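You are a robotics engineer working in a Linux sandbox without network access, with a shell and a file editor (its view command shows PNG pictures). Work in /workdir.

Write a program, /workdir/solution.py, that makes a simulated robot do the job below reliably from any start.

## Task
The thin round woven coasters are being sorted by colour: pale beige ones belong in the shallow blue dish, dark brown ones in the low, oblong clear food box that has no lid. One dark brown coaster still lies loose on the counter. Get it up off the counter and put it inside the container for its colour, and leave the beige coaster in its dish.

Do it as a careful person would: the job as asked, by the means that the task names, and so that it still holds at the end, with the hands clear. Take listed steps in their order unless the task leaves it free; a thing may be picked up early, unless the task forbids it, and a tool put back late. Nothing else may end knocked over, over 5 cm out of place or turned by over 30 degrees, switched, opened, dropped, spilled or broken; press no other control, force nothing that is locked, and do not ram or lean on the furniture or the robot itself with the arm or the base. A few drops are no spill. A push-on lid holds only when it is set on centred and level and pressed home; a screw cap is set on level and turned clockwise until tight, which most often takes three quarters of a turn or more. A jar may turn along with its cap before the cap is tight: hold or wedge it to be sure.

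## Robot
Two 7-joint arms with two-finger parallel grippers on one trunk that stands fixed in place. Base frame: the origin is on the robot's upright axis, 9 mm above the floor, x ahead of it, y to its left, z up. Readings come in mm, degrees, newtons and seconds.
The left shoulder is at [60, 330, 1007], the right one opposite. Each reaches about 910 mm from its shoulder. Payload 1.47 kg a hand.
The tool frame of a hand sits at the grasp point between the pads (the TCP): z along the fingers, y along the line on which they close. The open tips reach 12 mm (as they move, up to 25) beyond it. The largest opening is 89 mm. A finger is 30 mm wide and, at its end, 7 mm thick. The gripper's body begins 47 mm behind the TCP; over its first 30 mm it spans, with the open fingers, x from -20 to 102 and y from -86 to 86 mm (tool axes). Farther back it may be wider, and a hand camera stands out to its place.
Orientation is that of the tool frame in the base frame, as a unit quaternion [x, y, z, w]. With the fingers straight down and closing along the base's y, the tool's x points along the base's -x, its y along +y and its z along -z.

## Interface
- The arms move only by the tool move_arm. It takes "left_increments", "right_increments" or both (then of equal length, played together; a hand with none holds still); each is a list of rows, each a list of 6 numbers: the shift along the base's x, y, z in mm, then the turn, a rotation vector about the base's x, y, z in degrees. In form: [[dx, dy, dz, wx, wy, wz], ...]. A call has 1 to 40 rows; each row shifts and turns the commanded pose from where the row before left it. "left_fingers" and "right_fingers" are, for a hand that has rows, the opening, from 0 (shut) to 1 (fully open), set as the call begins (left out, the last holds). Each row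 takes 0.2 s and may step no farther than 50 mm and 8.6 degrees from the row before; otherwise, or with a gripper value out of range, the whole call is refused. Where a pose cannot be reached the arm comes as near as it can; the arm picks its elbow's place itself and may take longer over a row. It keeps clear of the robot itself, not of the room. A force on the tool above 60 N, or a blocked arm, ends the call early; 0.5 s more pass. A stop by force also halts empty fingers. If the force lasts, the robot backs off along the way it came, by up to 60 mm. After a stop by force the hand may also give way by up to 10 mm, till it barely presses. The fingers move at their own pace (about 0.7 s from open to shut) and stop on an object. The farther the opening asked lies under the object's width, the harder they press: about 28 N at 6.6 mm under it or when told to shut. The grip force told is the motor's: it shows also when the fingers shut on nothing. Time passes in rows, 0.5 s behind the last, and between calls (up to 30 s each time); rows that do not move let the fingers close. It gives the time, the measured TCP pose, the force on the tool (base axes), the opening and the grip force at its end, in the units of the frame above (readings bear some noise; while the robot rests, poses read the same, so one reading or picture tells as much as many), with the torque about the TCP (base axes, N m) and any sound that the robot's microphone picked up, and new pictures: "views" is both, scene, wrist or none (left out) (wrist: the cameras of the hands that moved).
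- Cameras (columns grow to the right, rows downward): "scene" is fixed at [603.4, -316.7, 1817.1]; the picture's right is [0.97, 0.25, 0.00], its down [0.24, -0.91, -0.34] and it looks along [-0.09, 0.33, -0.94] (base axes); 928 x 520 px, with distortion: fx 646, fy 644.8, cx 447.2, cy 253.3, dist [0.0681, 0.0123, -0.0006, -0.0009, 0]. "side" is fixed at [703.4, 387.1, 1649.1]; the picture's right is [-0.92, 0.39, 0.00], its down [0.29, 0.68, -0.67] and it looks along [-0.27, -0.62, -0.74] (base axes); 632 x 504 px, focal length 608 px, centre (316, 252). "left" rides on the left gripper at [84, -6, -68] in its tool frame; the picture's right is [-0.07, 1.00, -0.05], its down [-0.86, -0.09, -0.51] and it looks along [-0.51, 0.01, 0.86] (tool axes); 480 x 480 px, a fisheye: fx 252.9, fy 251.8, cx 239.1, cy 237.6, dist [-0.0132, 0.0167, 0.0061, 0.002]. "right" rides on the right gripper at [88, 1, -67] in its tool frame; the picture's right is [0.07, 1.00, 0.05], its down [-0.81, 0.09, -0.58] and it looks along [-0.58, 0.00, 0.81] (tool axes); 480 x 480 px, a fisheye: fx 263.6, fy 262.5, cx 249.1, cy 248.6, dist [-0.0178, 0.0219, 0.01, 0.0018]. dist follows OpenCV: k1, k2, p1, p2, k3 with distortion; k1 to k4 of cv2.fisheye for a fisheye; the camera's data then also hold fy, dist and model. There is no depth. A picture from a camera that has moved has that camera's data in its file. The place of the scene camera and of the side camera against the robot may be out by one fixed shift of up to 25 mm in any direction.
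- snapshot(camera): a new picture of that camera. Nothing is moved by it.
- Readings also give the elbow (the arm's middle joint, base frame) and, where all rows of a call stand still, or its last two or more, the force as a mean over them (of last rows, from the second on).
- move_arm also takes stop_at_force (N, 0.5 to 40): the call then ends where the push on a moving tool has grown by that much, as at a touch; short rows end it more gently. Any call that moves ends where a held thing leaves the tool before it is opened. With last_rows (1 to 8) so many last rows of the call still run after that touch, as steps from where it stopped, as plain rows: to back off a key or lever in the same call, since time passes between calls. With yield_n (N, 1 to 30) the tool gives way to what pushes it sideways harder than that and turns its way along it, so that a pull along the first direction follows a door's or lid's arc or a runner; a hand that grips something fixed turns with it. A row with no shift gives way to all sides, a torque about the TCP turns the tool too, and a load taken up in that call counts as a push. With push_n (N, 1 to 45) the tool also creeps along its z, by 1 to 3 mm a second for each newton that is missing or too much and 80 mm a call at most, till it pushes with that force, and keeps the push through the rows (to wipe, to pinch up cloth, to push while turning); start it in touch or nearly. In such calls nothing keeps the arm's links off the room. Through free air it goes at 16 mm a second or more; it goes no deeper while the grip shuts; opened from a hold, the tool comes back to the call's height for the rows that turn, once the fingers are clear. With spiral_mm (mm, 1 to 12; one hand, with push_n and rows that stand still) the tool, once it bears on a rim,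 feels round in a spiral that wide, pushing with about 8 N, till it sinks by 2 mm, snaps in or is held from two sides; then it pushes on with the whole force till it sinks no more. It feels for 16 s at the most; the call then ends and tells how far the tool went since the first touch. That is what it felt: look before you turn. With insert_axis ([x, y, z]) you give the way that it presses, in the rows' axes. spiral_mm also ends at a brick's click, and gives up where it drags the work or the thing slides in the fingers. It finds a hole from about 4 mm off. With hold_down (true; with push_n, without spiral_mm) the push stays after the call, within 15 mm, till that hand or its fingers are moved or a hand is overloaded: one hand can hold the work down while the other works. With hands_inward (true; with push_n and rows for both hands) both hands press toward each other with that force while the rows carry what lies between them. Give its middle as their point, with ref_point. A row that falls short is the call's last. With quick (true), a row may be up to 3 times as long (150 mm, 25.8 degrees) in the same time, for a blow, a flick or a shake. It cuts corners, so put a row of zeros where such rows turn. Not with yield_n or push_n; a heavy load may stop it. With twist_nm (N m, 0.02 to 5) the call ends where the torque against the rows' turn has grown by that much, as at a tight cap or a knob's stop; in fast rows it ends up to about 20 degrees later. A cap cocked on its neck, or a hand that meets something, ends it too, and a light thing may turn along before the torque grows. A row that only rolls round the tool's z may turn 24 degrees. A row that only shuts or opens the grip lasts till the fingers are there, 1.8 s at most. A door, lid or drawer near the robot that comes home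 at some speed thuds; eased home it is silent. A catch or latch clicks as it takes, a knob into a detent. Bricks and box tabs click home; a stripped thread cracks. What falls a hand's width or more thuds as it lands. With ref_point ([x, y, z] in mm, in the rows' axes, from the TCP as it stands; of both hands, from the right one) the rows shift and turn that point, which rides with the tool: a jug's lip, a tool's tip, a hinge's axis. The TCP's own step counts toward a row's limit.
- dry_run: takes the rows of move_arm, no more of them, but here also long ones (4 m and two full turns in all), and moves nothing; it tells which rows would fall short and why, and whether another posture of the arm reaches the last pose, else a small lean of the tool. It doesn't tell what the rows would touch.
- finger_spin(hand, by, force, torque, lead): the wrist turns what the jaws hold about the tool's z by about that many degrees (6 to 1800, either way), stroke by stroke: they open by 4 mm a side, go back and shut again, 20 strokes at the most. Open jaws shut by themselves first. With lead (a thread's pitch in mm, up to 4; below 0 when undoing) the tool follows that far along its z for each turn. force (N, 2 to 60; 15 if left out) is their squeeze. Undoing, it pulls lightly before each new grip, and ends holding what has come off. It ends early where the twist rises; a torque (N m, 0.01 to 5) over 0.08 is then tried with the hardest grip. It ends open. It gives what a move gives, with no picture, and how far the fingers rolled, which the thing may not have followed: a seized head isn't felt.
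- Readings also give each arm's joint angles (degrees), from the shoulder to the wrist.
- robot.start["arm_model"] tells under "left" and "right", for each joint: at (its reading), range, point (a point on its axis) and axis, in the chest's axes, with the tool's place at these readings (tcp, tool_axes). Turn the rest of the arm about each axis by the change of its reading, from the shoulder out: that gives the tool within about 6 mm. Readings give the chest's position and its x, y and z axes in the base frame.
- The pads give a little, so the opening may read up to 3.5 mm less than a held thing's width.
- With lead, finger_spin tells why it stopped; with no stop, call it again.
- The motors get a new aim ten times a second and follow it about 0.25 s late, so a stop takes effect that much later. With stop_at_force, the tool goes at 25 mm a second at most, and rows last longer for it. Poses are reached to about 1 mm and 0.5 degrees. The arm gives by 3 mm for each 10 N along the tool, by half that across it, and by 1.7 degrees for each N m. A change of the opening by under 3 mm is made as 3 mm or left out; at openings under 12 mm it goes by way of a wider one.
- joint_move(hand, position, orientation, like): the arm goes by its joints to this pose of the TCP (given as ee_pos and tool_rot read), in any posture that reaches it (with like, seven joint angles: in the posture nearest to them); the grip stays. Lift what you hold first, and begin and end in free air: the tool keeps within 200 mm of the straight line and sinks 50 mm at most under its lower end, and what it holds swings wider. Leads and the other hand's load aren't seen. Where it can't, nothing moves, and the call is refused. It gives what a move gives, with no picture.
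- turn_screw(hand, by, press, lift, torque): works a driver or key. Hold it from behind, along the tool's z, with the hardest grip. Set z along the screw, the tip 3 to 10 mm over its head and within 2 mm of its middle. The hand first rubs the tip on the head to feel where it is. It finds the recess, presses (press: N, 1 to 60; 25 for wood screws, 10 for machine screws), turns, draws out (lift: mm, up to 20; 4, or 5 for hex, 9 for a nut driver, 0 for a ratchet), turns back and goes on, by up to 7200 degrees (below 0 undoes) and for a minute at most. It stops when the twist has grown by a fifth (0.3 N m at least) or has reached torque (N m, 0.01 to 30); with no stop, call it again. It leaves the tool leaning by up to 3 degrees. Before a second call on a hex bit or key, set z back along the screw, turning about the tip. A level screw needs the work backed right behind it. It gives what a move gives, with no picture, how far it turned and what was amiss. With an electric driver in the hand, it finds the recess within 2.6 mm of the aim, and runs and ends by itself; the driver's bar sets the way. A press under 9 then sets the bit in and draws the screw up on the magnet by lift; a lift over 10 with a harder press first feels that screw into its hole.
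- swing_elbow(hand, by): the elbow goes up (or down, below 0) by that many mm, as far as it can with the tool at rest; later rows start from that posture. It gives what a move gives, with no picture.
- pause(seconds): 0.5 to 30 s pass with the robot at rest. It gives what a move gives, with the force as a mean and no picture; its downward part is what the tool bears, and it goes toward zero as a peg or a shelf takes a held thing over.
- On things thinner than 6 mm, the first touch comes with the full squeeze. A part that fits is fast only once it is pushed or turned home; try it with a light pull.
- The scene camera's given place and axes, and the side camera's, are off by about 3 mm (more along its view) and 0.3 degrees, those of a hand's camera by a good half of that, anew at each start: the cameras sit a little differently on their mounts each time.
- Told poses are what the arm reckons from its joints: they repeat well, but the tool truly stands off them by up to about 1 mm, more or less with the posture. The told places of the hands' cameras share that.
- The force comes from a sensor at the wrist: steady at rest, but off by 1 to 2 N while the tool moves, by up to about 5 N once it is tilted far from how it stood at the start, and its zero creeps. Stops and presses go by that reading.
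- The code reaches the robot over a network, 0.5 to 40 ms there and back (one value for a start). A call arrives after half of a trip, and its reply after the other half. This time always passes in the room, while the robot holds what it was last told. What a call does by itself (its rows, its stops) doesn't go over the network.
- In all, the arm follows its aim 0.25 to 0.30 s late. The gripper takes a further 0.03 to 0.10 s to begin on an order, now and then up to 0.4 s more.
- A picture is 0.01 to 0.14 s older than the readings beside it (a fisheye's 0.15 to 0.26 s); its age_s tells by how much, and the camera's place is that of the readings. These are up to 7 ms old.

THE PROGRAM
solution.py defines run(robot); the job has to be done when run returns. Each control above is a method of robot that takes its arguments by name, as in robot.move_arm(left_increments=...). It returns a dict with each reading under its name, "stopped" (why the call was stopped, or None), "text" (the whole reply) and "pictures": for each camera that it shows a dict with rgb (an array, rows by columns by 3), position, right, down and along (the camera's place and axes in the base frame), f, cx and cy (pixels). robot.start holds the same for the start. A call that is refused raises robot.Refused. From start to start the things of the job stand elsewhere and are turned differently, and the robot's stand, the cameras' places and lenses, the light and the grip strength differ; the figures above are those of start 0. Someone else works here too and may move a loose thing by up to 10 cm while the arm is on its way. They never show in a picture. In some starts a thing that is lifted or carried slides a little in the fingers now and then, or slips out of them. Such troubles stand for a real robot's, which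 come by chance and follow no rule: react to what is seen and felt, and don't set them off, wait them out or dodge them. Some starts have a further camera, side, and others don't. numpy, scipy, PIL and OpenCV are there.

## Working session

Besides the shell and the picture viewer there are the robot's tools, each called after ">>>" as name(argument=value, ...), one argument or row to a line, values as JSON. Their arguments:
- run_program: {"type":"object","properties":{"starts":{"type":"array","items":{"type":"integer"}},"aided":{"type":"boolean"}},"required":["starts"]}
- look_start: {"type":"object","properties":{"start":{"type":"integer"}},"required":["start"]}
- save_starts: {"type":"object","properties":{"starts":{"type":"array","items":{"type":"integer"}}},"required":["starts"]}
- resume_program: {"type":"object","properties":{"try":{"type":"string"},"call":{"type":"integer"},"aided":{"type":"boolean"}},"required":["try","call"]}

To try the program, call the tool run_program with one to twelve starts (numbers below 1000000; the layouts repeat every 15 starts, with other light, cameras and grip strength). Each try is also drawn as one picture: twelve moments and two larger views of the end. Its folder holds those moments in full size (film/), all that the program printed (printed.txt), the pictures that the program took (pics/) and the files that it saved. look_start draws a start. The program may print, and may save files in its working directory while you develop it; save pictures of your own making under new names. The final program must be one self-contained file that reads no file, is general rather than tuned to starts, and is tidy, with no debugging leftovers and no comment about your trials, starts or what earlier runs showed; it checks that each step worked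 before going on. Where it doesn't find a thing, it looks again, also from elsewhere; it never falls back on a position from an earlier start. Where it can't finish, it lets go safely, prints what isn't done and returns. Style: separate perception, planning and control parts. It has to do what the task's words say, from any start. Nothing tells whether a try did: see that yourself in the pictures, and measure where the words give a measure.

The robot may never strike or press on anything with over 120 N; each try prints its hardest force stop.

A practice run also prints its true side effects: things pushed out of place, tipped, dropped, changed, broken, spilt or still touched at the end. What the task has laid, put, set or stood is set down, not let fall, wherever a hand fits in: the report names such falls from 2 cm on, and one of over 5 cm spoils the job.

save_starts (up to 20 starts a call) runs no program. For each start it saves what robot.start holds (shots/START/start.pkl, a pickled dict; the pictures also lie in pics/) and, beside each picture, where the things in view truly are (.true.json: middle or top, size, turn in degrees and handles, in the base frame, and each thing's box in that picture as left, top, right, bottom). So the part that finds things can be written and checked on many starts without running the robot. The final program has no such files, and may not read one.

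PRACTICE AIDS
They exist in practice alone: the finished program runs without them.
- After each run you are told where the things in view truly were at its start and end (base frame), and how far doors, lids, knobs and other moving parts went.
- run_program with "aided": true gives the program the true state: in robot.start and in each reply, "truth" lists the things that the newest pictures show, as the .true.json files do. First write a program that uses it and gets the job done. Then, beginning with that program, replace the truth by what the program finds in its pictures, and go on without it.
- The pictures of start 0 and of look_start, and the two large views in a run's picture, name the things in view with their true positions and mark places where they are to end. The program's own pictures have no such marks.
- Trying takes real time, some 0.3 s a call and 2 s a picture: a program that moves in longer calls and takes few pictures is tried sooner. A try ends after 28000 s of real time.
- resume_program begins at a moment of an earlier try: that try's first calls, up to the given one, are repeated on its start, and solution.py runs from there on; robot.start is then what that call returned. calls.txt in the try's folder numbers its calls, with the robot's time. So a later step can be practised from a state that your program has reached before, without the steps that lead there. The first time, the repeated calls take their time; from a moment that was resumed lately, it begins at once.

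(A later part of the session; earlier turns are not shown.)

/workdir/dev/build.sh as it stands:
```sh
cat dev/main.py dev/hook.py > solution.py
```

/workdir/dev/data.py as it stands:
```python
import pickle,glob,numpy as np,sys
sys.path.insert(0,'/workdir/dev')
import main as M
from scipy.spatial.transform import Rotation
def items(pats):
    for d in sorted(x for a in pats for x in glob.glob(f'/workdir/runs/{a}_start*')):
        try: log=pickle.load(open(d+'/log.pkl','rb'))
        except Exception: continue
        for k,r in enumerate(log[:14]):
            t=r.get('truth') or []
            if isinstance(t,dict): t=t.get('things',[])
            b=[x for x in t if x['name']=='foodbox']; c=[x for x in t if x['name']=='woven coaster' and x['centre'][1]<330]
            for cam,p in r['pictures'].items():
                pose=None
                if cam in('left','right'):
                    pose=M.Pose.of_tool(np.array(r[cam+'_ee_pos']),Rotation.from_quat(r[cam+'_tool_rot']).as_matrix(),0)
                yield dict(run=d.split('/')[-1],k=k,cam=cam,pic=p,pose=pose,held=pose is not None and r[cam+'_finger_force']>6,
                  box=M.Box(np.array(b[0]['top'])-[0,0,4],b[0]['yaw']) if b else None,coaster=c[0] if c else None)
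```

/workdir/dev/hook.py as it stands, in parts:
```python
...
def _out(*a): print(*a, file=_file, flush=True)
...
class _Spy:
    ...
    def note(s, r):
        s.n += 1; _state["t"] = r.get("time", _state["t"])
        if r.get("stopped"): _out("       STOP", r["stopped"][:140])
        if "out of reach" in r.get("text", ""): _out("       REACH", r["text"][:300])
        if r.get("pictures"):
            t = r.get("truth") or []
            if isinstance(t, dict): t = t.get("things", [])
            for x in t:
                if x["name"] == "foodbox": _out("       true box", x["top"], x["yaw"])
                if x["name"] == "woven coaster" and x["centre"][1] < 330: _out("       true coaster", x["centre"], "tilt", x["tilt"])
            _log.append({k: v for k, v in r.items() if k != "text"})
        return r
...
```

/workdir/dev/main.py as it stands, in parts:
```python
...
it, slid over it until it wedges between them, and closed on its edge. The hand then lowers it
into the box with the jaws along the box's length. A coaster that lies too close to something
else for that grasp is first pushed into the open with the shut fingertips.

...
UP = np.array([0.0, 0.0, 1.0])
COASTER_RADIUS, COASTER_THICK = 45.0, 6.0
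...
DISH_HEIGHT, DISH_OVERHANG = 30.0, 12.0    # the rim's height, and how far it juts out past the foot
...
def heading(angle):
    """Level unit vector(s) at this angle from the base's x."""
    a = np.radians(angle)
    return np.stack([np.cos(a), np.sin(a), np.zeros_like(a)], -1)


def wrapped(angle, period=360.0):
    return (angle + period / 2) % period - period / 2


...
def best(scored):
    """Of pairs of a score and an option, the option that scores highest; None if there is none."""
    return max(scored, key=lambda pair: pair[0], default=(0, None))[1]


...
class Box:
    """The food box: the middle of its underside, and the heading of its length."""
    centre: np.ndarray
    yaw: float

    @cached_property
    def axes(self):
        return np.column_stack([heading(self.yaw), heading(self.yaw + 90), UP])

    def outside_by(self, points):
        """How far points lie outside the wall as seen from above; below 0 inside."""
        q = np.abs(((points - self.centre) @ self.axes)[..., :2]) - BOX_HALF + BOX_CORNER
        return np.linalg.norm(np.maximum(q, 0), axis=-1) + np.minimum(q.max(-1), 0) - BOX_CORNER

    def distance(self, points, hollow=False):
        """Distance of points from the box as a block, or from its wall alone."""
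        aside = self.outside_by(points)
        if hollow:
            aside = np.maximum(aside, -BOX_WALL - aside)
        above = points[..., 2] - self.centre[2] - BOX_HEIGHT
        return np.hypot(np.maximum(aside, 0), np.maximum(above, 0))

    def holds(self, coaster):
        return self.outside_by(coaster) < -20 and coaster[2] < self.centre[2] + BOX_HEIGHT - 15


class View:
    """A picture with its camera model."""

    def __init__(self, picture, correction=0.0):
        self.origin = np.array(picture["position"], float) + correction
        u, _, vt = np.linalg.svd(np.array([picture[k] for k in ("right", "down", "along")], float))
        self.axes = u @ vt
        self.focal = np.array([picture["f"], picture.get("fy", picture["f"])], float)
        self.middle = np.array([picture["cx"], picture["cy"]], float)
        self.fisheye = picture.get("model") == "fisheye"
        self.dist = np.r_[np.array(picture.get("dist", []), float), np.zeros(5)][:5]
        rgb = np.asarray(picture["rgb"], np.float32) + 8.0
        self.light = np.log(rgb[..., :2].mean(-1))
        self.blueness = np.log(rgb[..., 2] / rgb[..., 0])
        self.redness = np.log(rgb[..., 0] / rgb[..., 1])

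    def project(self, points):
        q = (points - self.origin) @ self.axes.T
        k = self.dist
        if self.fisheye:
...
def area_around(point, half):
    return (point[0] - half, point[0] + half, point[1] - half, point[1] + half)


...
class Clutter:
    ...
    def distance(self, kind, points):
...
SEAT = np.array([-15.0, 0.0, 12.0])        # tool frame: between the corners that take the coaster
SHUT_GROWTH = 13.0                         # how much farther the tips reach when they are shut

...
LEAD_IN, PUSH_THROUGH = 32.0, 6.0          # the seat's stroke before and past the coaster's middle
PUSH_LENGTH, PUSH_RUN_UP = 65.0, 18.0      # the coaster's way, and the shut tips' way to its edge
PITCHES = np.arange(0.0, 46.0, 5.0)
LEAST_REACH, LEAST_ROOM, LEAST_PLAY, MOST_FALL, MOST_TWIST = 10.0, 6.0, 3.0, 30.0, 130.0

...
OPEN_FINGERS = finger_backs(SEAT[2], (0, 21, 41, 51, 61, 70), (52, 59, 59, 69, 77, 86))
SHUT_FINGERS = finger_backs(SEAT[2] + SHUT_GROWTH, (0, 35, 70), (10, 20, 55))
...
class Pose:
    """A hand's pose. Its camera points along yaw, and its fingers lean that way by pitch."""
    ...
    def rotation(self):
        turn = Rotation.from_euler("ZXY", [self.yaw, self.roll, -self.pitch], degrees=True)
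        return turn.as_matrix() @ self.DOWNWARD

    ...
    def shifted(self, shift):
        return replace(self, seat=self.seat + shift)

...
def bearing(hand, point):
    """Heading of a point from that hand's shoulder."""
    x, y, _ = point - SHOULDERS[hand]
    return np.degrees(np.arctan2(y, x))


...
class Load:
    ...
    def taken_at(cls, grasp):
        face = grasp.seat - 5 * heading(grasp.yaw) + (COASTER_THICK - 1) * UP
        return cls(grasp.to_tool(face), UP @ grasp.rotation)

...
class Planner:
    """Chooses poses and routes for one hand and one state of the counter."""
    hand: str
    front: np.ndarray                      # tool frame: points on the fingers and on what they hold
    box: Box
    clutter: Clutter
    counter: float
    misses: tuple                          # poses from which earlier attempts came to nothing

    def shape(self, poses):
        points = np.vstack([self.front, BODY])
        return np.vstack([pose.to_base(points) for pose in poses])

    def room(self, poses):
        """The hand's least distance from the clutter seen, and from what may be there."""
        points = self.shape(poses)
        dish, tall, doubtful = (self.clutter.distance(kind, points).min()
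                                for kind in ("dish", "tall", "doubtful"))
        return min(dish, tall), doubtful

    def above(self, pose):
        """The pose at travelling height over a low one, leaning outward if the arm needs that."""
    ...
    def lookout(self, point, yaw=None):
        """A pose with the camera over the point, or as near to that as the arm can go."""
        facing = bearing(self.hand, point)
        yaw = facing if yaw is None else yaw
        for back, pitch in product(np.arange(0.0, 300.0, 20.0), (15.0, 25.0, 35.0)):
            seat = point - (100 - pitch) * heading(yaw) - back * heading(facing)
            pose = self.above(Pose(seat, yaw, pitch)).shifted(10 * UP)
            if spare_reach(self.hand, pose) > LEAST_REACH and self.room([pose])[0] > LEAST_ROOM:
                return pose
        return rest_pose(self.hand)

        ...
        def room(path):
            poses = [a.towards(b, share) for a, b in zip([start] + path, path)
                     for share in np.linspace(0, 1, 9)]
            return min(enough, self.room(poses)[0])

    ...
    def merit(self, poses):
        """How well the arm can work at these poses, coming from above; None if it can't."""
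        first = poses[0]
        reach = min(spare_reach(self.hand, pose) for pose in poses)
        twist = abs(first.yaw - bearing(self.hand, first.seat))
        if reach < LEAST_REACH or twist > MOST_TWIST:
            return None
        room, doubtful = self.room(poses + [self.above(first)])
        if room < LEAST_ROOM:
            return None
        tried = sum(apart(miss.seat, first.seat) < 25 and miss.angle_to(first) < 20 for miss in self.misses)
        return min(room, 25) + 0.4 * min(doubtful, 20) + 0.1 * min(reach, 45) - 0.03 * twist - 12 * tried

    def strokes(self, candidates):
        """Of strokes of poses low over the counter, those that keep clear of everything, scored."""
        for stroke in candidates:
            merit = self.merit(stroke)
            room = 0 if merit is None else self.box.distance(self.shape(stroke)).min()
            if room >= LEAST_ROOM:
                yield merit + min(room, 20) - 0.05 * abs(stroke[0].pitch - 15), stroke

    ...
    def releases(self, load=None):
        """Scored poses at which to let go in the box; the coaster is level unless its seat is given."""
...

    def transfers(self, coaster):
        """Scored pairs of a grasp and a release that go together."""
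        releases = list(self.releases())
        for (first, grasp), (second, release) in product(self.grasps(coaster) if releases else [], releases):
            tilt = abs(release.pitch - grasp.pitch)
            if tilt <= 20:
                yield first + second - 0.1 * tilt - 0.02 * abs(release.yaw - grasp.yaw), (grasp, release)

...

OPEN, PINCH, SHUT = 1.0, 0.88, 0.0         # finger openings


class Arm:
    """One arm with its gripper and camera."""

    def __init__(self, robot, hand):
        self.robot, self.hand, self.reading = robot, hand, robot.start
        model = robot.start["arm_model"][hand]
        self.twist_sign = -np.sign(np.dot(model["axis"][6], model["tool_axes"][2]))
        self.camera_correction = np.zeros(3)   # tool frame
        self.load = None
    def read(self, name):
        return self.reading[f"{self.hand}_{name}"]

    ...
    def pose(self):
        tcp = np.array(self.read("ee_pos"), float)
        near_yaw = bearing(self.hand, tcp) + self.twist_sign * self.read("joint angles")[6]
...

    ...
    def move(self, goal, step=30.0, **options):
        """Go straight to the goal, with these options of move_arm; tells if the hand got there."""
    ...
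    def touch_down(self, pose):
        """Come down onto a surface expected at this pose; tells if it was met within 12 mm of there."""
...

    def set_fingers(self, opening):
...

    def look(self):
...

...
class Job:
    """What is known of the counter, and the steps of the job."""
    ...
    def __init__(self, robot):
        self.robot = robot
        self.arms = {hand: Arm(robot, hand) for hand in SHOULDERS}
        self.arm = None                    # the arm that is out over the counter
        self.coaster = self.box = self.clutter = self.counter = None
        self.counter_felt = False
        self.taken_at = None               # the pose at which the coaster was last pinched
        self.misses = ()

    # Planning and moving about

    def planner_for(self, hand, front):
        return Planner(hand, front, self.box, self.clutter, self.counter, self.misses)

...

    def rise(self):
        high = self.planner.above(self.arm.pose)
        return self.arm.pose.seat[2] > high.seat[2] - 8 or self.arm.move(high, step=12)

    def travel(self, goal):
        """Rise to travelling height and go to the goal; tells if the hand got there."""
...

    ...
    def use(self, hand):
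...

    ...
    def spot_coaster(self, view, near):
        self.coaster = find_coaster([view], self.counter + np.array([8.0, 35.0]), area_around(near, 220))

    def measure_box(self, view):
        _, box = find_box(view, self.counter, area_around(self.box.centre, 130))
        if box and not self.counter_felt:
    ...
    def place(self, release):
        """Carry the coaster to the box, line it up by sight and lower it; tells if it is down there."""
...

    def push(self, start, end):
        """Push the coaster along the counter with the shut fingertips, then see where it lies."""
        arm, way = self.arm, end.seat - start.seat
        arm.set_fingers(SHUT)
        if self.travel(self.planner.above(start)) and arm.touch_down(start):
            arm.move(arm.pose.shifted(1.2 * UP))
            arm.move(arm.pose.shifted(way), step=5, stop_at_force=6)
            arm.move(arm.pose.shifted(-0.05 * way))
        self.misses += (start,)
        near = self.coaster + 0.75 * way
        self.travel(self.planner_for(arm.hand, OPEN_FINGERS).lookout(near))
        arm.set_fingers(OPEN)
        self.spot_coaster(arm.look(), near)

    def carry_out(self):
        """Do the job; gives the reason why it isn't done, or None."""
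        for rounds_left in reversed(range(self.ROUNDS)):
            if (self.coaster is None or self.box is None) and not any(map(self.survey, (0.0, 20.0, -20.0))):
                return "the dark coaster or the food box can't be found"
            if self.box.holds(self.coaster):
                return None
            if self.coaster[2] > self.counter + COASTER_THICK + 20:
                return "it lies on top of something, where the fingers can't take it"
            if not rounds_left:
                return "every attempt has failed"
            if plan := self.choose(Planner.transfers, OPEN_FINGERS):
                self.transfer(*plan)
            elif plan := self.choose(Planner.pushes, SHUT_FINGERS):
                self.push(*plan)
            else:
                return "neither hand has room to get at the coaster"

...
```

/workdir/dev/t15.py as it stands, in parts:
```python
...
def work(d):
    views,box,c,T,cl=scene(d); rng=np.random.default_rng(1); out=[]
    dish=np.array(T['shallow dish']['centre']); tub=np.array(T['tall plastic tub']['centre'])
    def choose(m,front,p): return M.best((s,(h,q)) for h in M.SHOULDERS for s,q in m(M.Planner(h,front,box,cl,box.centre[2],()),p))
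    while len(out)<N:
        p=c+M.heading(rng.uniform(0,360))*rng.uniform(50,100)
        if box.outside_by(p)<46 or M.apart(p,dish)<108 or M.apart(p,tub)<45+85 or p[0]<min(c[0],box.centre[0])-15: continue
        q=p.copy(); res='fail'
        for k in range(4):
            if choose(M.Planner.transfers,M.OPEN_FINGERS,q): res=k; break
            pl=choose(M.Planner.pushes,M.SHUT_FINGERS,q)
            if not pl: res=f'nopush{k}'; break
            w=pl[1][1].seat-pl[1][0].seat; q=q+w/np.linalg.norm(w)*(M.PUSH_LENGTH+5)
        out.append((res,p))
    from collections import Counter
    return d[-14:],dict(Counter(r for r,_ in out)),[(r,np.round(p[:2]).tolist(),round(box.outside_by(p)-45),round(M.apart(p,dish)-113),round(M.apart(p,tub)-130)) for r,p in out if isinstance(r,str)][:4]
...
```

```bash
cd /workdir && python3 - <<'EOF'
s=open('dev/main.py').read()
def swap(a,b,new):
    global s
    i=s.index(a); j=s.index(b,i); s=s[:i]+new+s[j:]
s=s.replace("""into the box with the jaws along the box's length. A coaster that lies too close to something
else for that grasp is first pushed into the open with the shut fingertips.""","""into the box with the jaws along the box's length. A coaster that lies too far off or too close
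to something else for that is first pushed along the counter to a better place.""")
s=s.replace("PUSH_LENGTH, PUSH_RUN_UP = 65.0, 18.0      # the coaster's way, and the shut tips' way to its edge\n",
"WEDGED = 5.0                               # how far short of that middle the seat meets the edge\nPUSH_LENGTH = 65.0\n")
s=s.replace("grasp.seat - 5 * heading(grasp.yaw)","grasp.seat - WEDGED * heading(grasp.yaw)")
s=s.replace("LEAST_REACH, LEAST_ROOM, LEAST_PLAY, MOST_FALL, MOST_TWIST = 10.0, 6.0, 3.0, 30.0, 130.0",
"LEAST_REACH, LEAST_ROOM, LEAST_PLAY, MOST_FALL, MOST_TWIST = 10.0, 6.0, 3.0, 30.0, 130.0")
s=s.replace("""    front: np.ndarray                      # tool frame: points on the fingers and on what they hold
    box: Box
    clutter: Clutter
    counter: float
    misses: tuple                          # poses from which earlier attempts came to nothing
""","""    box: Box
    clutter: Clutter
    counter: float
    misses: tuple                          # poses from which earlier attempts came to nothing
    front: np.ndarray                      # tool frame: points on the fingers and on what they hold
    margin: float = LEAST_ROOM
""")
s=s.replace("self.room([pose])[0] > LEAST_ROOM:","self.room([pose])[0] > self.margin:")
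s=s.replace("        if room < LEAST_ROOM:\n","        if room < self.margin:\n").replace("            if room >= LEAST_ROOM:\n","            if room >= self.margin:\n")
swap("    def transfers(self","\n\n# -----",'''    @cached_property
    def level_releases(self):
        return list(self.releases())

    def transfers(self, coaster):
        """Scored pairs of a grasp and a release that go together."""
        grasps = self.grasps(coaster) if self.level_releases else []
        for (first, grasp), (second, release) in product(grasps, self.level_releases):
            tilt = abs(release.pitch - grasp.pitch)
            if tilt <= 20:
                yield first + second - 0.1 * tilt - 0.02 * abs(release.yaw - grasp.yaw), (grasp, release)

    def pushes(self, coaster, way):
        """Scored strokes, each with the fingers' opening, that push the coaster by its edge.

        Open tips take it between them as for a grasp; shut ones need less room and work sideways too.
        """
        middle = np.r_[coaster[:2], self.counter]
        facing = bearing(self.hand, middle)
        for opening, front, growth, turns, lead, contact in (
                (OPEN, OPEN_FINGERS, 0.0, [0.0], LEAD_IN, WEDGED),
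                (SHUT, SHUT_FINGERS, SHUT_GROWTH, np.arange(-90.0, 91.0, 15.0), 62.0, COASTER_RADIUS)):
            tips = (Pose(middle, facing + wrapped(way + 180 + turn - facing), pitch)
                    for turn, pitch in product(turns, (15.0, 30.0, 40.0, 50.0, 60.0)))
            strokes = ([tip.shifted(ahead * heading(way) - growth * tip.rotation[:, 2])
                        for ahead in np.linspace(-lead, PUSH_LENGTH - contact, 4)] for tip in tips)
            for score, (start, *_, end) in replace(self, front=front, margin=2.0).strokes(strokes):
                yield score - 8 * heading(start.yaw) @ heading(way), (opening, start, end)

    def gaps(self, places):
        """The room that a coaster would have round it at these places."""
        return np.min([self.box.outside_by(places), self.clutter.distance("tall", places),
                       self.clutter.distance("dish", places) + DISH_OVERHANG], axis=0) - COASTER_RADIUS


def push_ways(planners, coaster, least_x):
    """Headings that are free to push the coaster along, best first for taking it where it ends up."""
    scored = []
    for way in np.arange(0.0, 360.0, 10.0):
        path = coaster + np.outer(np.linspace(0, PUSH_LENGTH, 8), heading(way))
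        gaps = planners[0].gaps(path)
        if gaps.min() >= min(gaps[0], 0) - 3 and path[-1, 0] >= min(least_x, coaster[0]) - 1:
            prospect = max((score for planner in planners for score, _ in planner.transfers(path[-1])),
                           default=-50)
            scored.append((prospect + 0.5 * min(gaps[-1], 40) - 0.3 * np.linalg.norm(path[-1, :2]), way))
    return [way for _, way in sorted(scored, reverse=True)]
''')
s=s.replace("OPEN, PINCH, SHUT = 1.0, 0.88, 0.0         # finger openings\n\n\nclass Arm","class Arm")
s=s.replace("SHUT_GROWTH = 13.0 ","OPEN, PINCH, SHUT = 1.0, 0.88, 0.0         # finger openings\nSHUT_GROWTH = 13.0 ")
swap("    def planner_for(self","    def rise(self",'''    def planner_for(self, hand, front=OPEN_FINGERS):
        return Planner(hand, self.box, self.clutter, self.counter, self.misses, front)

    @property
    def planner(self):
        return self.planner_for(self.arm.hand, self.arm.front)

    def choose(self, method, *more):
        """The best plan that a planner's method makes for either hand, whose arm is taken into use."""
        choice = best((score + 6 * (arm is self.arm), (hand, plan)) for hand, arm in self.arms.items()
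                      for score, plan in method(self.planner_for(hand), self.coaster, *more))
        if choice is None:
            return None
        self.use(choice[0])
        return choice[1]

    def choose_push(self):
        planners = [self.planner_for(hand) for hand in self.arms]
        ways = push_ways(planners, self.coaster, min(self.least_x, self.box.centre[0]))
        return next(filter(None, (self.choose(Planner.pushes, way) for way in ways)), None)

''')
s=s.replace("""        self.misses = ()
""","""        self.least_x = np.inf              # the counter is known to reach this near to the robot
        self.misses = ()
""")
s=s.replace("""np.array([8.0, 35.0]), area_around(near, 220))
""","""np.array([8.0, 35.0]), area_around(near, 220))
        if self.coaster is not None:
            self.least_x = min(self.least_x, self.coaster[0])
""")
swap("    def push(self","    def carry_out",'''    def push(self, opening, start, end):
        """Push the coaster along the counter with the fingertips, then see where it lies."""
        arm, way = self.arm, end.seat - start.seat
        arm.set_fingers(opening)
        if self.travel(self.planner.above(start)) and arm.touch_down(start):
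            arm.move(arm.pose.shifted(1.2 * UP))
            arm.move(arm.pose.shifted(way), step=5, stop_at_force=6)
            arm.move(arm.pose.shifted(-0.1 * way))
        self.misses += (start,)
        near = self.coaster + PUSH_LENGTH * way / np.linalg.norm(way)
        self.travel(self.planner_for(arm.hand).lookout(near))
        arm.set_fingers(OPEN)
        self.spot_coaster(arm.look(), near)

''')
s=s.replace("self.choose(Planner.transfers, OPEN_FINGERS)","self.choose(Planner.transfers)").replace("self.choose(Planner.pushes, SHUT_FINGERS)","self.choose_push()")
open('dev/main.py','w').write(s)
t=open('dev/t15.py').read()
t=t.replace("def choose(m,front,p): return M.best((s,(h,q)) for h in M.SHOULDERS for s,q in m(M.Planner(h,front,box,cl,box.centre[2],()),p))",
"PL=[M.Planner(h,box,cl,box.centre[2],(),M.OPEN_FINGERS) for h in M.SHOULDERS]\n    def choose(m,*a): return M.best((s,(P.hand,q)) for P in PL for s,q in m(P,*a))")
t=t.replace("choose(M.Planner.transfers,M.OPEN_FINGERS,q)","choose(M.Planner.transfers,q)")
t=t.replace("pl=choose(M.Planner.pushes,M.SHUT_FINGERS,q)","pl=next(filter(None,(choose(M.Planner.pushes,q,w) for w in M.push_ways(PL,q,min(c[0],box.centre[0])))),None)")
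t=t.replace("w=pl[1][1].seat-pl[1][0].seat; q=q+w/np.linalg.norm(w)*(M.PUSH_LENGTH+5)","w=pl[1][2].seat-pl[1][1].seat; q=q+w/np.linalg.norm(w)*(M.PUSH_LENGTH+3)")
open('dev/t15.py','w').write(t)
EOF
sh dev/build.sh; time OMP_NUM_THREADS=1 OPENBLAS_NUM_THREADS=1 timeout 570 python3 dev/t15.py 40 011 012
```

```text
uns/011_start0 {0: 29, 1: 11} []
ns/012_start16 {0: 40} []
uns/011_start2 {0: 40} []
ns/012_start18 {0: 40} []
uns/011_start4 {1: 19, 0: 21} []
uns/011_start5 {0: 40} []
uns/011_start6 {0: 40} []
uns/011_start7 {0: 40} []
uns/011_start8 {1: 5, 0: 35} []
uns/011_start9 {0: 27, 1: 11, 2: 2} []
ns/012_start25 {0: 24, 2: 4, 1: 12} []
ns/012_start26 {0: 38, 1: 2} []
ns/011_start12 {0: 40} []
ns/011_start13 {0: 40} []
ns/011_start14 {0: 40} []
real	1m23.636s
user	2m38.029s
sys	0m0.299s
```

>>> resume_program(
  try="012_start25",
  call=19,
  aided=true,
)

```text
start 25: the program ran to its end; ended at 148 s after 51 calls; force stops 0; side effects: none; picture: runs/019_start25/film.png
truly, at the start (base frame, mm): woven coaster middle [811.0, 138.0, 922.0], turned -75.0 degrees; foodbox top [692.0, -116.0, 923.0], turned 76.0 degrees; food box middle [692.0, -116.0, 951.0], turned 76.0 degrees
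truly, at the end (base frame, mm): woven coaster middle [694.0, -117.0, 926.0], turned -142.0 degrees; foodbox top [692.0, -116.0, 923.0], turned 76.0 degrees; food box middle [692.0, -116.0, 951.0], turned 76.0 degrees
truly, parts that move: blender pulse button slides from 0 (shut) to 4 (open) mm: -0 at the start, -0 to -0 on the way, -0 at the end; blender high button slides from 0 (shut) to 4 (open) mm: -0 at the start, -0 to -0 on the way, -0 at the end; blender medium button slides from 0 (shut) to 4 (open) mm: -0 at the start, -0 to -0 on the way, -0 at the end; blender low button slides from 0 (shut) to 4 (open) mm: -0 at the start, -0 to -0 on the way, -0 at the end; blender rotor turns from 0 (shut) to 360 (open) degrees: -0 at the start, -0 to -0 on the way, -0 at the end
The dark coaster lies in the food box.
```

```bash
cd /workdir && grep -v "true box" runs/019_start25/trace.txt | cut -c1-170 | sed -n 16,100p
```

```text
       true coaster [861.0, 225.0, 922.0] tilt 0
  61.4 find_coaster  -> [860.46, 224.52, 920.49] [0.03s]
  61.4 survey  -> True [3.80s]
  61.4 choose  -> None [0.27s]
  61.4 choose  -> None [0.03s]
  61.4 choose  -> None [0.03s]
  61.4 choose  -> None [0.03s]
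  61.4 choose  -> None [0.03s]
  61.4 choose  -> None [0.03s]
  61.4 choose  -> None [0.03s]
  61.4 choose  -> None [0.03s]
  61.4 choose  -> None [0.03s]
  61.4 choose  -> None [0.03s]
       hand left
  61.4 choose  -> (0.00, Pose[912.8 221.9 922.4] y15 p50 r0, Pose[830.8 221.9 922.4] y15 p50 r0) [0.03s]
       fingers 0.0 0.0 22.8
  67.3 move (Pose[ 912.8  221.9 1005.2] y15 p56 r-2, 30) -> True [0.00s]
  70.7 move (Pose[912.8 221.9 934.4] y15 p50 r0){'stop_at_force': 4} -> True [0.00s]
       STOP stopped in row 7 (left hand): the force on the tool changed by as much as was asked; the commanded pose now lies on the row's line, as far a
  72.6 move (Pose[912.8 221.9 910.4] y15 p50 r0){'step': 2, 'stop_at_force': 3} -> False [0.00s]
  73.3 move (Pose[913.4 222.1 927.6] y15 p50 r-0) -> True [0.00s]
  77.2 move (Pose[831.2 221.8 926.9] y15 p50 r-0){'step': 5, 'stop_at_force': 6} -> True [0.01s]
  78.8 move (Pose[839.4 222.6 928.6] y15 p50 r0) -> True [0.00s]
  81.5 move (Pose[ 840.   222.5 1005.9] y15 p50 r0){'step': 12} -> True [0.01s]
  83.6 move (Pose[ 711.3  236.6 1007.2] y-8 p15 r0, 30) -> True [0.01s]
       fingers 1.0 88.7 0.0
       true coaster [792.0, 226.0, 922.0] tilt 0
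  86.3 find_coaster  -> [790.13, 225.06, 920.86] [0.03s]
  86.3 push  -> None [0.11s]
  86.3 choose  -> None [0.30s]
  86.3 choose  -> None [0.04s]
  86.3 choose  -> None [0.04s]
  86.3 choose  -> None [0.04s]
       hand left
  86.3 choose  -> (0.00, Pose[842.2 231.6 922.4] y25 p50 r0, Pose[761.4 217.4 922.4] y25 p50 r0) [0.05s]
       fingers 0.0 0.0 22.5
  93.1 move (Pose[ 842.2  231.6 1005.8] y25 p50 r0, 30) -> True [0.01s]
  96.7 move (Pose[842.2 231.6 934.4] y25 p50 r0){'stop_at_force': 4} -> True [0.01s]
       STOP stopped in row 7 (left hand): the force on the tool changed by as much as was asked; the commanded pose now lies on the row's line, as far a
  98.7 move (Pose[842.2 231.6 910.4] y25 p50 r0){'step': 2, 'stop_at_force': 3} -> False [0.00s]
  99.4 move (Pose[842.3 232.1 927.6] y25 p50 r0) -> True [0.00s]
       STOP stopped in row 14 (left hand): the force on the tool changed by as much as was asked; the commanded pose now lies on the row's line, as far 
 102.8 move (Pose[761.5 217.1 926.8] y25 p50 r0){'step': 5, 'stop_at_force': 6} -> False [0.01s]
 103.5 move (Pose[793.  223.3 931.3] y25 p51 r-0) -> True [0.00s]
 105.4 move (Pose[ 793.4  223.1 1005.8] y25 p51 r-0){'step': 12} -> True [0.00s]
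 107.8 move (Pose[ 642.4  228.4 1007.2] y-10 p15 r0, 30) -> True [0.01s]
       fingers 1.0 88.7 0.1
       true coaster [745.0, 217.0, 922.0] tilt 0
 110.4 find_coaster  -> [743.16, 216.58, 920.9] [0.04s]
 110.4 push  -> None [0.12s]
       hand left
 110.4 choose  -> (Pose[763.5 241.3 914.1] y51 p25 r0, Pose[ 694.2 -118.1  933.6] y-14 p25 r-0) [0.35s]
 113.2 move (Pose[763.5 241.3 997.3] y51 p25 r0, 30) -> True [0.00s]
       true coaster [745.0, 217.0, 922.0] tilt 0
 113.9 find_coaster  -> [743.79, 215.81, 920.57] [0.03s]
 113.9 approach  -> Pose[764.1 240.5 914.1] y51 p25 r0 [0.06s]
 117.5 move (Pose[764.1 240.5 926.1] y51 p25 r0){'stop_at_force': 4} -> True [0.01s]
       STOP stopped in row 7 (left hand): the force on the tool changed by as much as was asked; the commanded pose now lies on the row's line, as far a
 119.4 move (Pose[764.1 240.5 902.1] y51 p25 r0){'step': 2, 'stop_at_force': 3} -> False [0.00s]
       true coaster [745.0, 217.0, 922.0] tilt 0
 120.1 track_coaster  -> ([743.3, 214.88, 920.44], [0.0, 0.0, 1.0]) [0.01s]
 120.9 move (Pose[764.2 239.6 919.9] y50 p25 r0) -> True [0.00s]
 123.4 move (Pose[739.5 210.2 919.9] y51 p25 r0){'step': 4} -> True [0.01s]
       fingers 0.88 88.7 25.0
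 124.9 pick  -> True [0.05s]
 127.0 move (Pose[ 738.8  211.  1003.2] y51 p25 r0){'step': 12} -> True [0.00s]
 131.0 move (Pose[ 607.   -95.7 1019.9] y-14 p15 r0, 20) -> True [0.01s]
       true coaster [607.0, -94.0, 1021.0] tilt 10
 131.7 track_coaster  -> ([605.97, -94.2, 1024.83], [0.17, -0.04, 0.99]) [0.16s]
       load [-16.18, 0.0, 6.98] tilt 25.0 camera [1.92, 0.96, -4.11]
 131.7 find_box  -> (0.91, Box[ 690.2 -117.9  918.4] 75.6) [0.21s]
 133.7 move (Pose[ 693.3 -118.7 1008.9] y-14 p31 r-2, 20) -> True [0.01s]
       true coaster [692.0, -117.0, 1009.0] tilt 6
 134.4 track_coaster  -> ([688.99, -117.97, 1012.37], [-0.09, 0.06, 0.99]) [0.13s]
       load [-16.07, 0.0, 6.89] tilt 25.0 camera [1.92, 0.84, -4.11]
 135.3 move (Pose[ 693.2 -118.7 1008.8] y-14 p31 r-2){'step': 10} -> True [0.00s]
 138.7 move (Pose[ 693.2 -118.7  937.8] y-14 p25 r-0){'stop_at_force': 4} -> True [0.01s]
 138.7 place  -> True [0.68s]
       fingers 1.0 88.7 0.0
 141.8 move (Pose[ 693.8 -119.3 1003.8] y-14 p31 r-2){'step': 12} -> True [0.00s]
 143.3 move (Pose[ 620.9  -68.6 1012.1] y-35 p15 r0, 30) -> True [0.00s]
       true coaster [694.0, -117.0, 926.0] tilt 0
 144.1 find_box  -> (1.00, Box[ 690.  -117.8  918.3] 75.6) [0.22s]
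 144.1 find_coaster  -> [692.12, -118.52, 929.18] [0.03s]
 148.3 move (Pose[ 430.  330. 1207.] y0 p55 r0, 30) -> True [0.01s]
```

View /workdir/runs/019_start25/film.png

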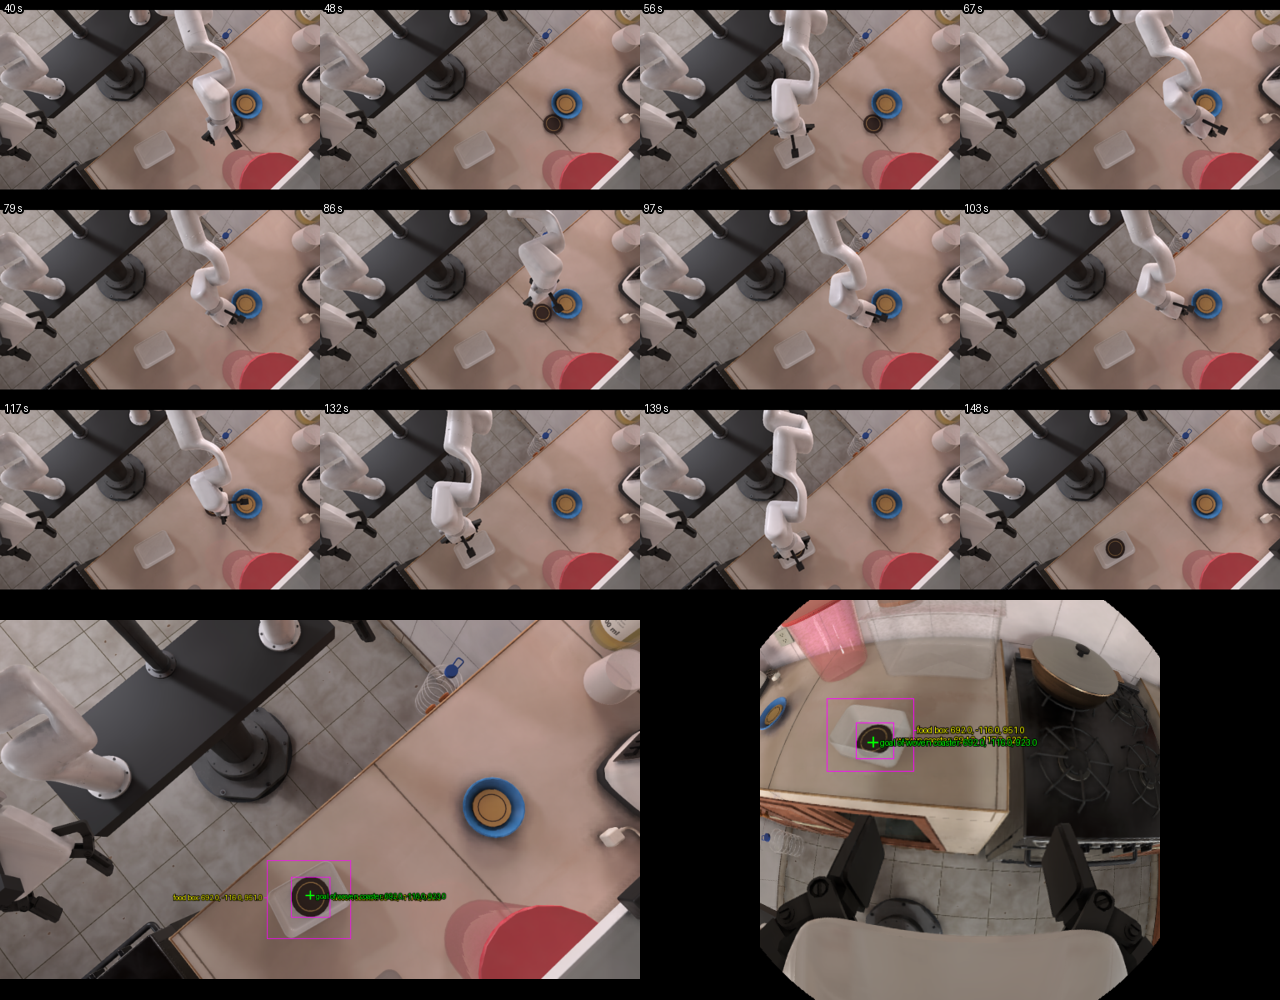

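```bash
cd /workdir && python3 - <<'EOF'
h=open('dev/hook.py').read()
h=h.replace("""_out("       STOP", r["stopped"][:140])""","""_out("       STOP", r["stopped"][:110], [(r[a + "_ee_pos"], r[a + "_ft_force"], r[a + "_ft_torque"]) for a in ("left", "right") if a + " hand" in r["stopped"]])""")
open('dev/hook.py','w').write(h)
EOF
sh dev/build.sh; sed -n 28,45p runs/019_start25/calls.txt; ls runs/019_start25/film
```

```text
28 61.4 s move_arm
29 65.0 s move_arm
30 67.3 s move_arm
31 70.7 s move_arm
32 72.6 s move_arm
33 73.3 s move_arm
34 77.2 s move_arm
35 78.8 s move_arm
36 81.5 s move_arm
37 83.6 s move_arm
38 85.5 s move_arm
39 86.3 s move_arm
40 90.7 s move_arm
41 93.1 s move_arm
42 96.7 s move_arm
43 98.7 s move_arm
44 99.4 s move_arm
45 102.8 s move_arm
00_40s.png
01_48s.png
02_56s.png
03_67s.png
04_79s.png
05_86s.png
06_97s.png
07_103s.png
08_117s.png
09_132s.png
10_139s.png
11_148s.png
```

>>> resume_program(
  try="012_start25",
  call=19,
  aided=true,
)

```text
start 25: the program ran to its end; ended at 146 s after 51 calls; force stops 0; side effects: none; picture: runs/020_start25/film.png
truly, at the start (base frame, mm): woven coaster middle [811.0, 138.0, 922.0], turned -75.0 degrees; foodbox top [692.0, -116.0, 923.0], turned 76.0 degrees; food box middle [692.0, -116.0, 951.0], turned 76.0 degrees
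truly, at the end (base frame, mm): woven coaster middle [689.0, -115.0, 926.0], turned -140.0 degrees; foodbox top [692.0, -116.0, 923.0], turned 76.0 degrees; food box middle [692.0, -116.0, 951.0], turned 76.0 degrees
truly, parts that move: blender pulse button slides from 0 (shut) to 4 (open) mm: -0 at the start, -0 to -0 on the way, -0 at the end; blender high button slides from 0 (shut) to 4 (open) mm: -0 at the start, -0 to -0 on the way, -0 at the end; blender medium button slides from 0 (shut) to 4 (open) mm: -0 at the start, -0 to -0 on the way, -0 at the end; blender low button slides from 0 (shut) to 4 (open) mm: -0 at the start, -0 to -0 on the way, -0 at the end; blender rotor turns from 0 (shut) to 360 (open) degrees: -0 at the start, -0 to -0 on the way, -0 at the end
The dark coaster lies in the food box.
```

```bash
cd /workdir && grep -E "STOP|step': 5|true coaster" runs/020_start25/trace.txt | cut -c1-260 | tail -16
```

```text
       true coaster [861.0, 225.0, 922.0] tilt 0
       true coaster [861.0, 225.0, 922.0] tilt 0
       true coaster [861.0, 225.0, 922.0] tilt 0
       STOP stopped in row 7 (left hand): the force on the tool changed by as much as was asked; the commanded pose now li [([912.7, 221.4, 945.7], [-0.3, -0.4, 1.2], [0.12, 0.05, 0.05])]
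  75.4 move (Pose[830.2 221.1 927. ] y15 p50 r0){'step': 5, 'stop_at_force': 6} -> True [0.01s]
       true coaster [791.0, 225.0, 922.0] tilt 0
       STOP stopped in row 6 (left hand): the force on the tool changed by as much as was asked; the commanded pose now li [([837.2, 228.5, 943.4], [-0.5, -0.7, 1.6], [0.08, 0.1, 0.04])]
       STOP stopped in row 10 (left hand): the force on the tool changed by as much as was asked; the commanded pose now l [([796.8, 221.9, 944.4], [-0.3, -0.6, 0.5], [0.08, 0.08, 0.04])]
  98.5 move (Pose[759.  215.4 925.2] y25 p60 r0){'step': 5, 'stop_at_force': 6} -> False [0.00s]
       true coaster [757.0, 218.0, 922.0] tilt 0
       true coaster [757.0, 218.0, 922.0] tilt 0
       STOP stopped in row 7 (left hand): the force on the tool changed by as much as was asked; the commanded pose now li [([778.5, 243.9, 937.7], [-0.6, -0.4, 1.0], [0.01, -0.03, 0.0])]
       true coaster [757.0, 218.0, 922.0] tilt 0
       true coaster [613.0, -95.0, 1031.0] tilt 30
       true coaster [691.0, -116.0, 1016.0] tilt 15
       true coaster [689.0, -115.0, 926.0] tilt 0
```

View /workdir/runs/019_start25/film/07_103s.png

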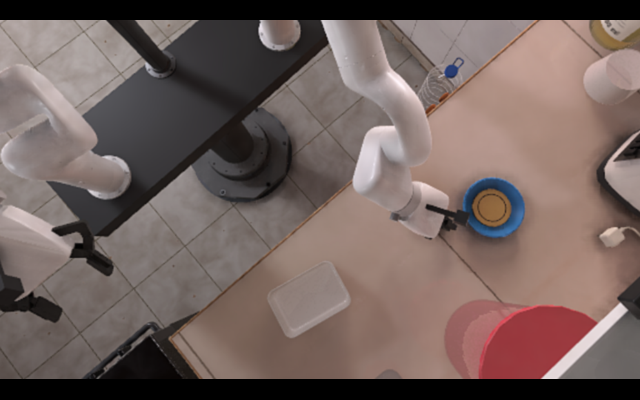

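```bash
cd /workdir && python3 - <<'EOF'
s=open('dev/main.py').read()
s=s.replace("                yield score - 8 * heading(start.yaw) @ heading(way), (opening, start, end)",
"                yield score - 8 * heading(start.yaw) @ heading(way) - 0.3 * start.pitch, (opening, start, end)")
open('dev/main.py','w').write(s)
EOF
cat > dev/force_push.py <<'EOF'

# ---- development: force one open pull, one shut push and one put-back before the real transfer
_choose = Job.choose
_forced = [OPEN, SHUT]
def _choose2(s, method, *more):
    if _forced and method is Planner.transfers: return None
    if _forced:
        want = _forced[0]
        def pushes(*a): return ((sc, p) for sc, p in method(*a) if p[0] == want)
        r = _choose(s, pushes, *more)
        if r: _forced.pop(0)
        return r
    return _choose(s, method, *more)
Job.choose = _choose2
_rel = Planner.releases
_once = [1]
def _rel2(s, load=None):
    if load and _once: _once.pop(); return []
    return _rel(s, load)
Planner.releases = _rel2
EOF
cat dev/main.py dev/hook.py dev/force_push.py > solution.py
```

```text
(no output)
```

>>> run_program(
  starts=[30,39,34,40,29,27],
  aided=true,
)

```text
start 30: the program ran to its end; ended at 150 s after 70 calls; force stops 0; side effects: none; picture: runs/021_start30/film.png
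truly, at the start (base frame, mm): woven coaster middle [762.0, -27.0, 914.0], turned -79.0 degrees; foodbox top [571.0, -172.0, 915.0], turned 126.0 degrees; food box middle [571.0, -172.0, 944.0], turned 126.0 degrees
truly, at the end (base frame, mm): woven coaster middle [568.0, -171.0, 918.0], turned -113.0 degrees; foodbox top [571.0, -172.0, 915.0], turned 126.0 degrees; food box middle [571.0, -172.0, 944.0], turned 126.0 degrees
The dark coaster lies in the food box.

start 39: the program ran to its end; ended at 95 s after 42 calls; force stops 0; side effects: none; picture: runs/021_start39/film.png
truly, at the start (base frame, mm): woven coaster middle [779.0, 96.0, 932.0], turned -124.0 degrees; foodbox top [641.0, -143.0, 933.0], turned -150.0 degrees; food box middle [641.0, -143.0, 962.0], turned -150.0 degrees; clothes brush middle [335.0, 928.0, 994.0], turned -11.0 degrees
truly, at the end (base frame, mm): woven coaster middle [704.0, 99.0, 932.0], turned -126.0 degrees; foodbox top [641.0, -143.0, 933.0], turned -150.0 degrees; food box middle [641.0, -143.0, 962.0], turned -150.0 degrees
truly, parts that move: blender pulse button slides from 0 (shut) to 4 (open) mm: -0 at the start, -0 to -0 on the way, -0 at the end
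Not done: the dark coaster wasn't seen to lie in the food box, as every attempt has failed.

start 34: the program ran to its end; ended at 76 s after 41 calls; force stops 0; side effects: coaster is still touched; picture: runs/021_start34/film.png
truly, at the start (base frame, mm): woven coaster middle [680.0, 101.0, 932.0], turned 69.0 degrees; foodbox top [750.0, -74.0, 933.0], turned -37.0 degrees; food box middle [750.0, -74.0, 961.0], turned -37.0 degrees
truly, at the end (base frame, mm): woven coaster middle [402.0, 205.0, 1207.0], turned 136.0 degrees; foodbox top [750.0, -74.0, 933.0], turned -37.0 degrees; back left burner knob middle [531.0, -584.0, 837.0], turned to 0.0 degrees (shut 0.0, open 180.0)
truly, parts that move: back left burner knob turns from 0 (shut) to 180 (open) degrees: 0 at the start, 0 to 0 on the way, 0 at the end
Not done: the dark coaster wasn't seen to lie in the food box, as the dark coaster or the food box can't be found.

start 40: the program ran to its end; ended at 170 s after 84 calls; force stops 0; side effects: coaster is still touched; picture: runs/021_start40/film.png
truly, at the start (base frame, mm): woven coaster middle [811.0, 138.0, 922.0], turned -75.0 degrees; foodbox top [692.0, -116.0, 923.0], turned 76.0 degrees
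truly, at the end (base frame, mm): woven coaster middle [403.0, 206.0, 1206.0], turned -64.0 degrees; foodbox top [692.0, -116.0, 923.0], turned 76.0 degrees; food box middle [692.0, -116.0, 951.0], turned 76.0 degrees
truly, parts that move: igniter button slides from 0 (shut) to 4 (open) mm: -0 at the start, -0 to -0 on the way, -0 at the end; back left burner knob turns from 0 (shut) to 180 (open) degrees: 0 at the start, 0 to 0 on the way, 0 at the end; front left burner knob turns from 0 (shut) to 180 (open) degrees: 0 at the start, 0 to 0 on the way, 0 at the end
Not done: the dark coaster wasn't seen to lie in the food box, as the dark coaster or the food box can't be found.

start 29: the program ran to its end; ended at 72 s after 40 calls; force stops 0; side effects: coaster is still touched; picture: runs/021_start29/film.png
truly, at the start (base frame, mm): woven coaster middle [641.0, 94.0, 931.0], turned 95.0 degrees; foodbox top [729.0, -178.0, 932.0], turned 30.0 degrees
truly, at the end (base frame, mm): woven coaster middle [402.0, -455.0, 1207.0], turned -15.0 degrees; foodbox top [729.0, -178.0, 932.0], turned 30.0 degrees; back left burner knob middle [422.0, -580.0, 836.0], turned to 0.0 degrees (shut 0.0, open 180.0); igniter button middle [435.0, -513.0, 792.0], slid to -0.0 (shut 0.0, open 4.0); front left burner knob middle [413.0, -661.0, 836.0], turned to 0.0 degrees (shut 0.0, open 180.0)
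truly, parts that move: back left burner knob turns from 0 (shut) to 180 (open) degrees: 0 at the start, 0 to 0 on the way, 0 at the end; front left burner knob turns from 0 (shut) to 180 (open) degrees: 0 at the start, 0 to 0 on the way, 0 at the end; igniter button slides from 0 (shut) to 4 (open) mm: -0 at the start, -0 to -0 on the way, -0 at the end
Not done: the dark coaster wasn't seen to lie in the food box, as the dark coaster or the food box can't be found.

start 27: the program ran to its end; ended at 150 s after 70 calls; force stops 0; side effects: none; picture: runs/021_start27/film.png
truly, at the start (base frame, mm): woven coaster middle [625.0, 212.0, 932.0], turned -180.0 degrees; foodbox top [624.0, -13.0, 933.0], turned -150.0 degrees; food box middle [624.0, -13.0, 961.0], turned -150.0 degrees
truly, at the end (base frame, mm): woven coaster middle [624.0, -14.0, 936.0], turned 143.0 degrees; foodbox top [624.0, -13.0, 933.0], turned -150.0 degrees; back left burner knob middle [541.0, -511.0, 837.0], turned to 0.0 degrees (shut 0.0, open 180.0)
truly, parts that move: back left burner knob turns from 0 (shut) to 180 (open) degrees: 0 at the start, 0 to 0 on the way, 0 at the end; blender pulse button slides from 0 (shut) to 4 (open) mm: -0 at the start, -0 to -0 on the way, -0 at the end; blender high button slides from 0 (shut) to 4 (open) mm: -0 at the start, -0 to -0 on the way, -0 at the end; blender medium button slides from 0 (shut) to 4 (open) mm: -0 at the start, -0 to -0 on the way, -0 at the end; blender low button slides from 0 (shut) to 4 (open) mm: -0 at the start, -0 to -0 on the way, -0 at the end
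The dark coaster lies in the food box.
```

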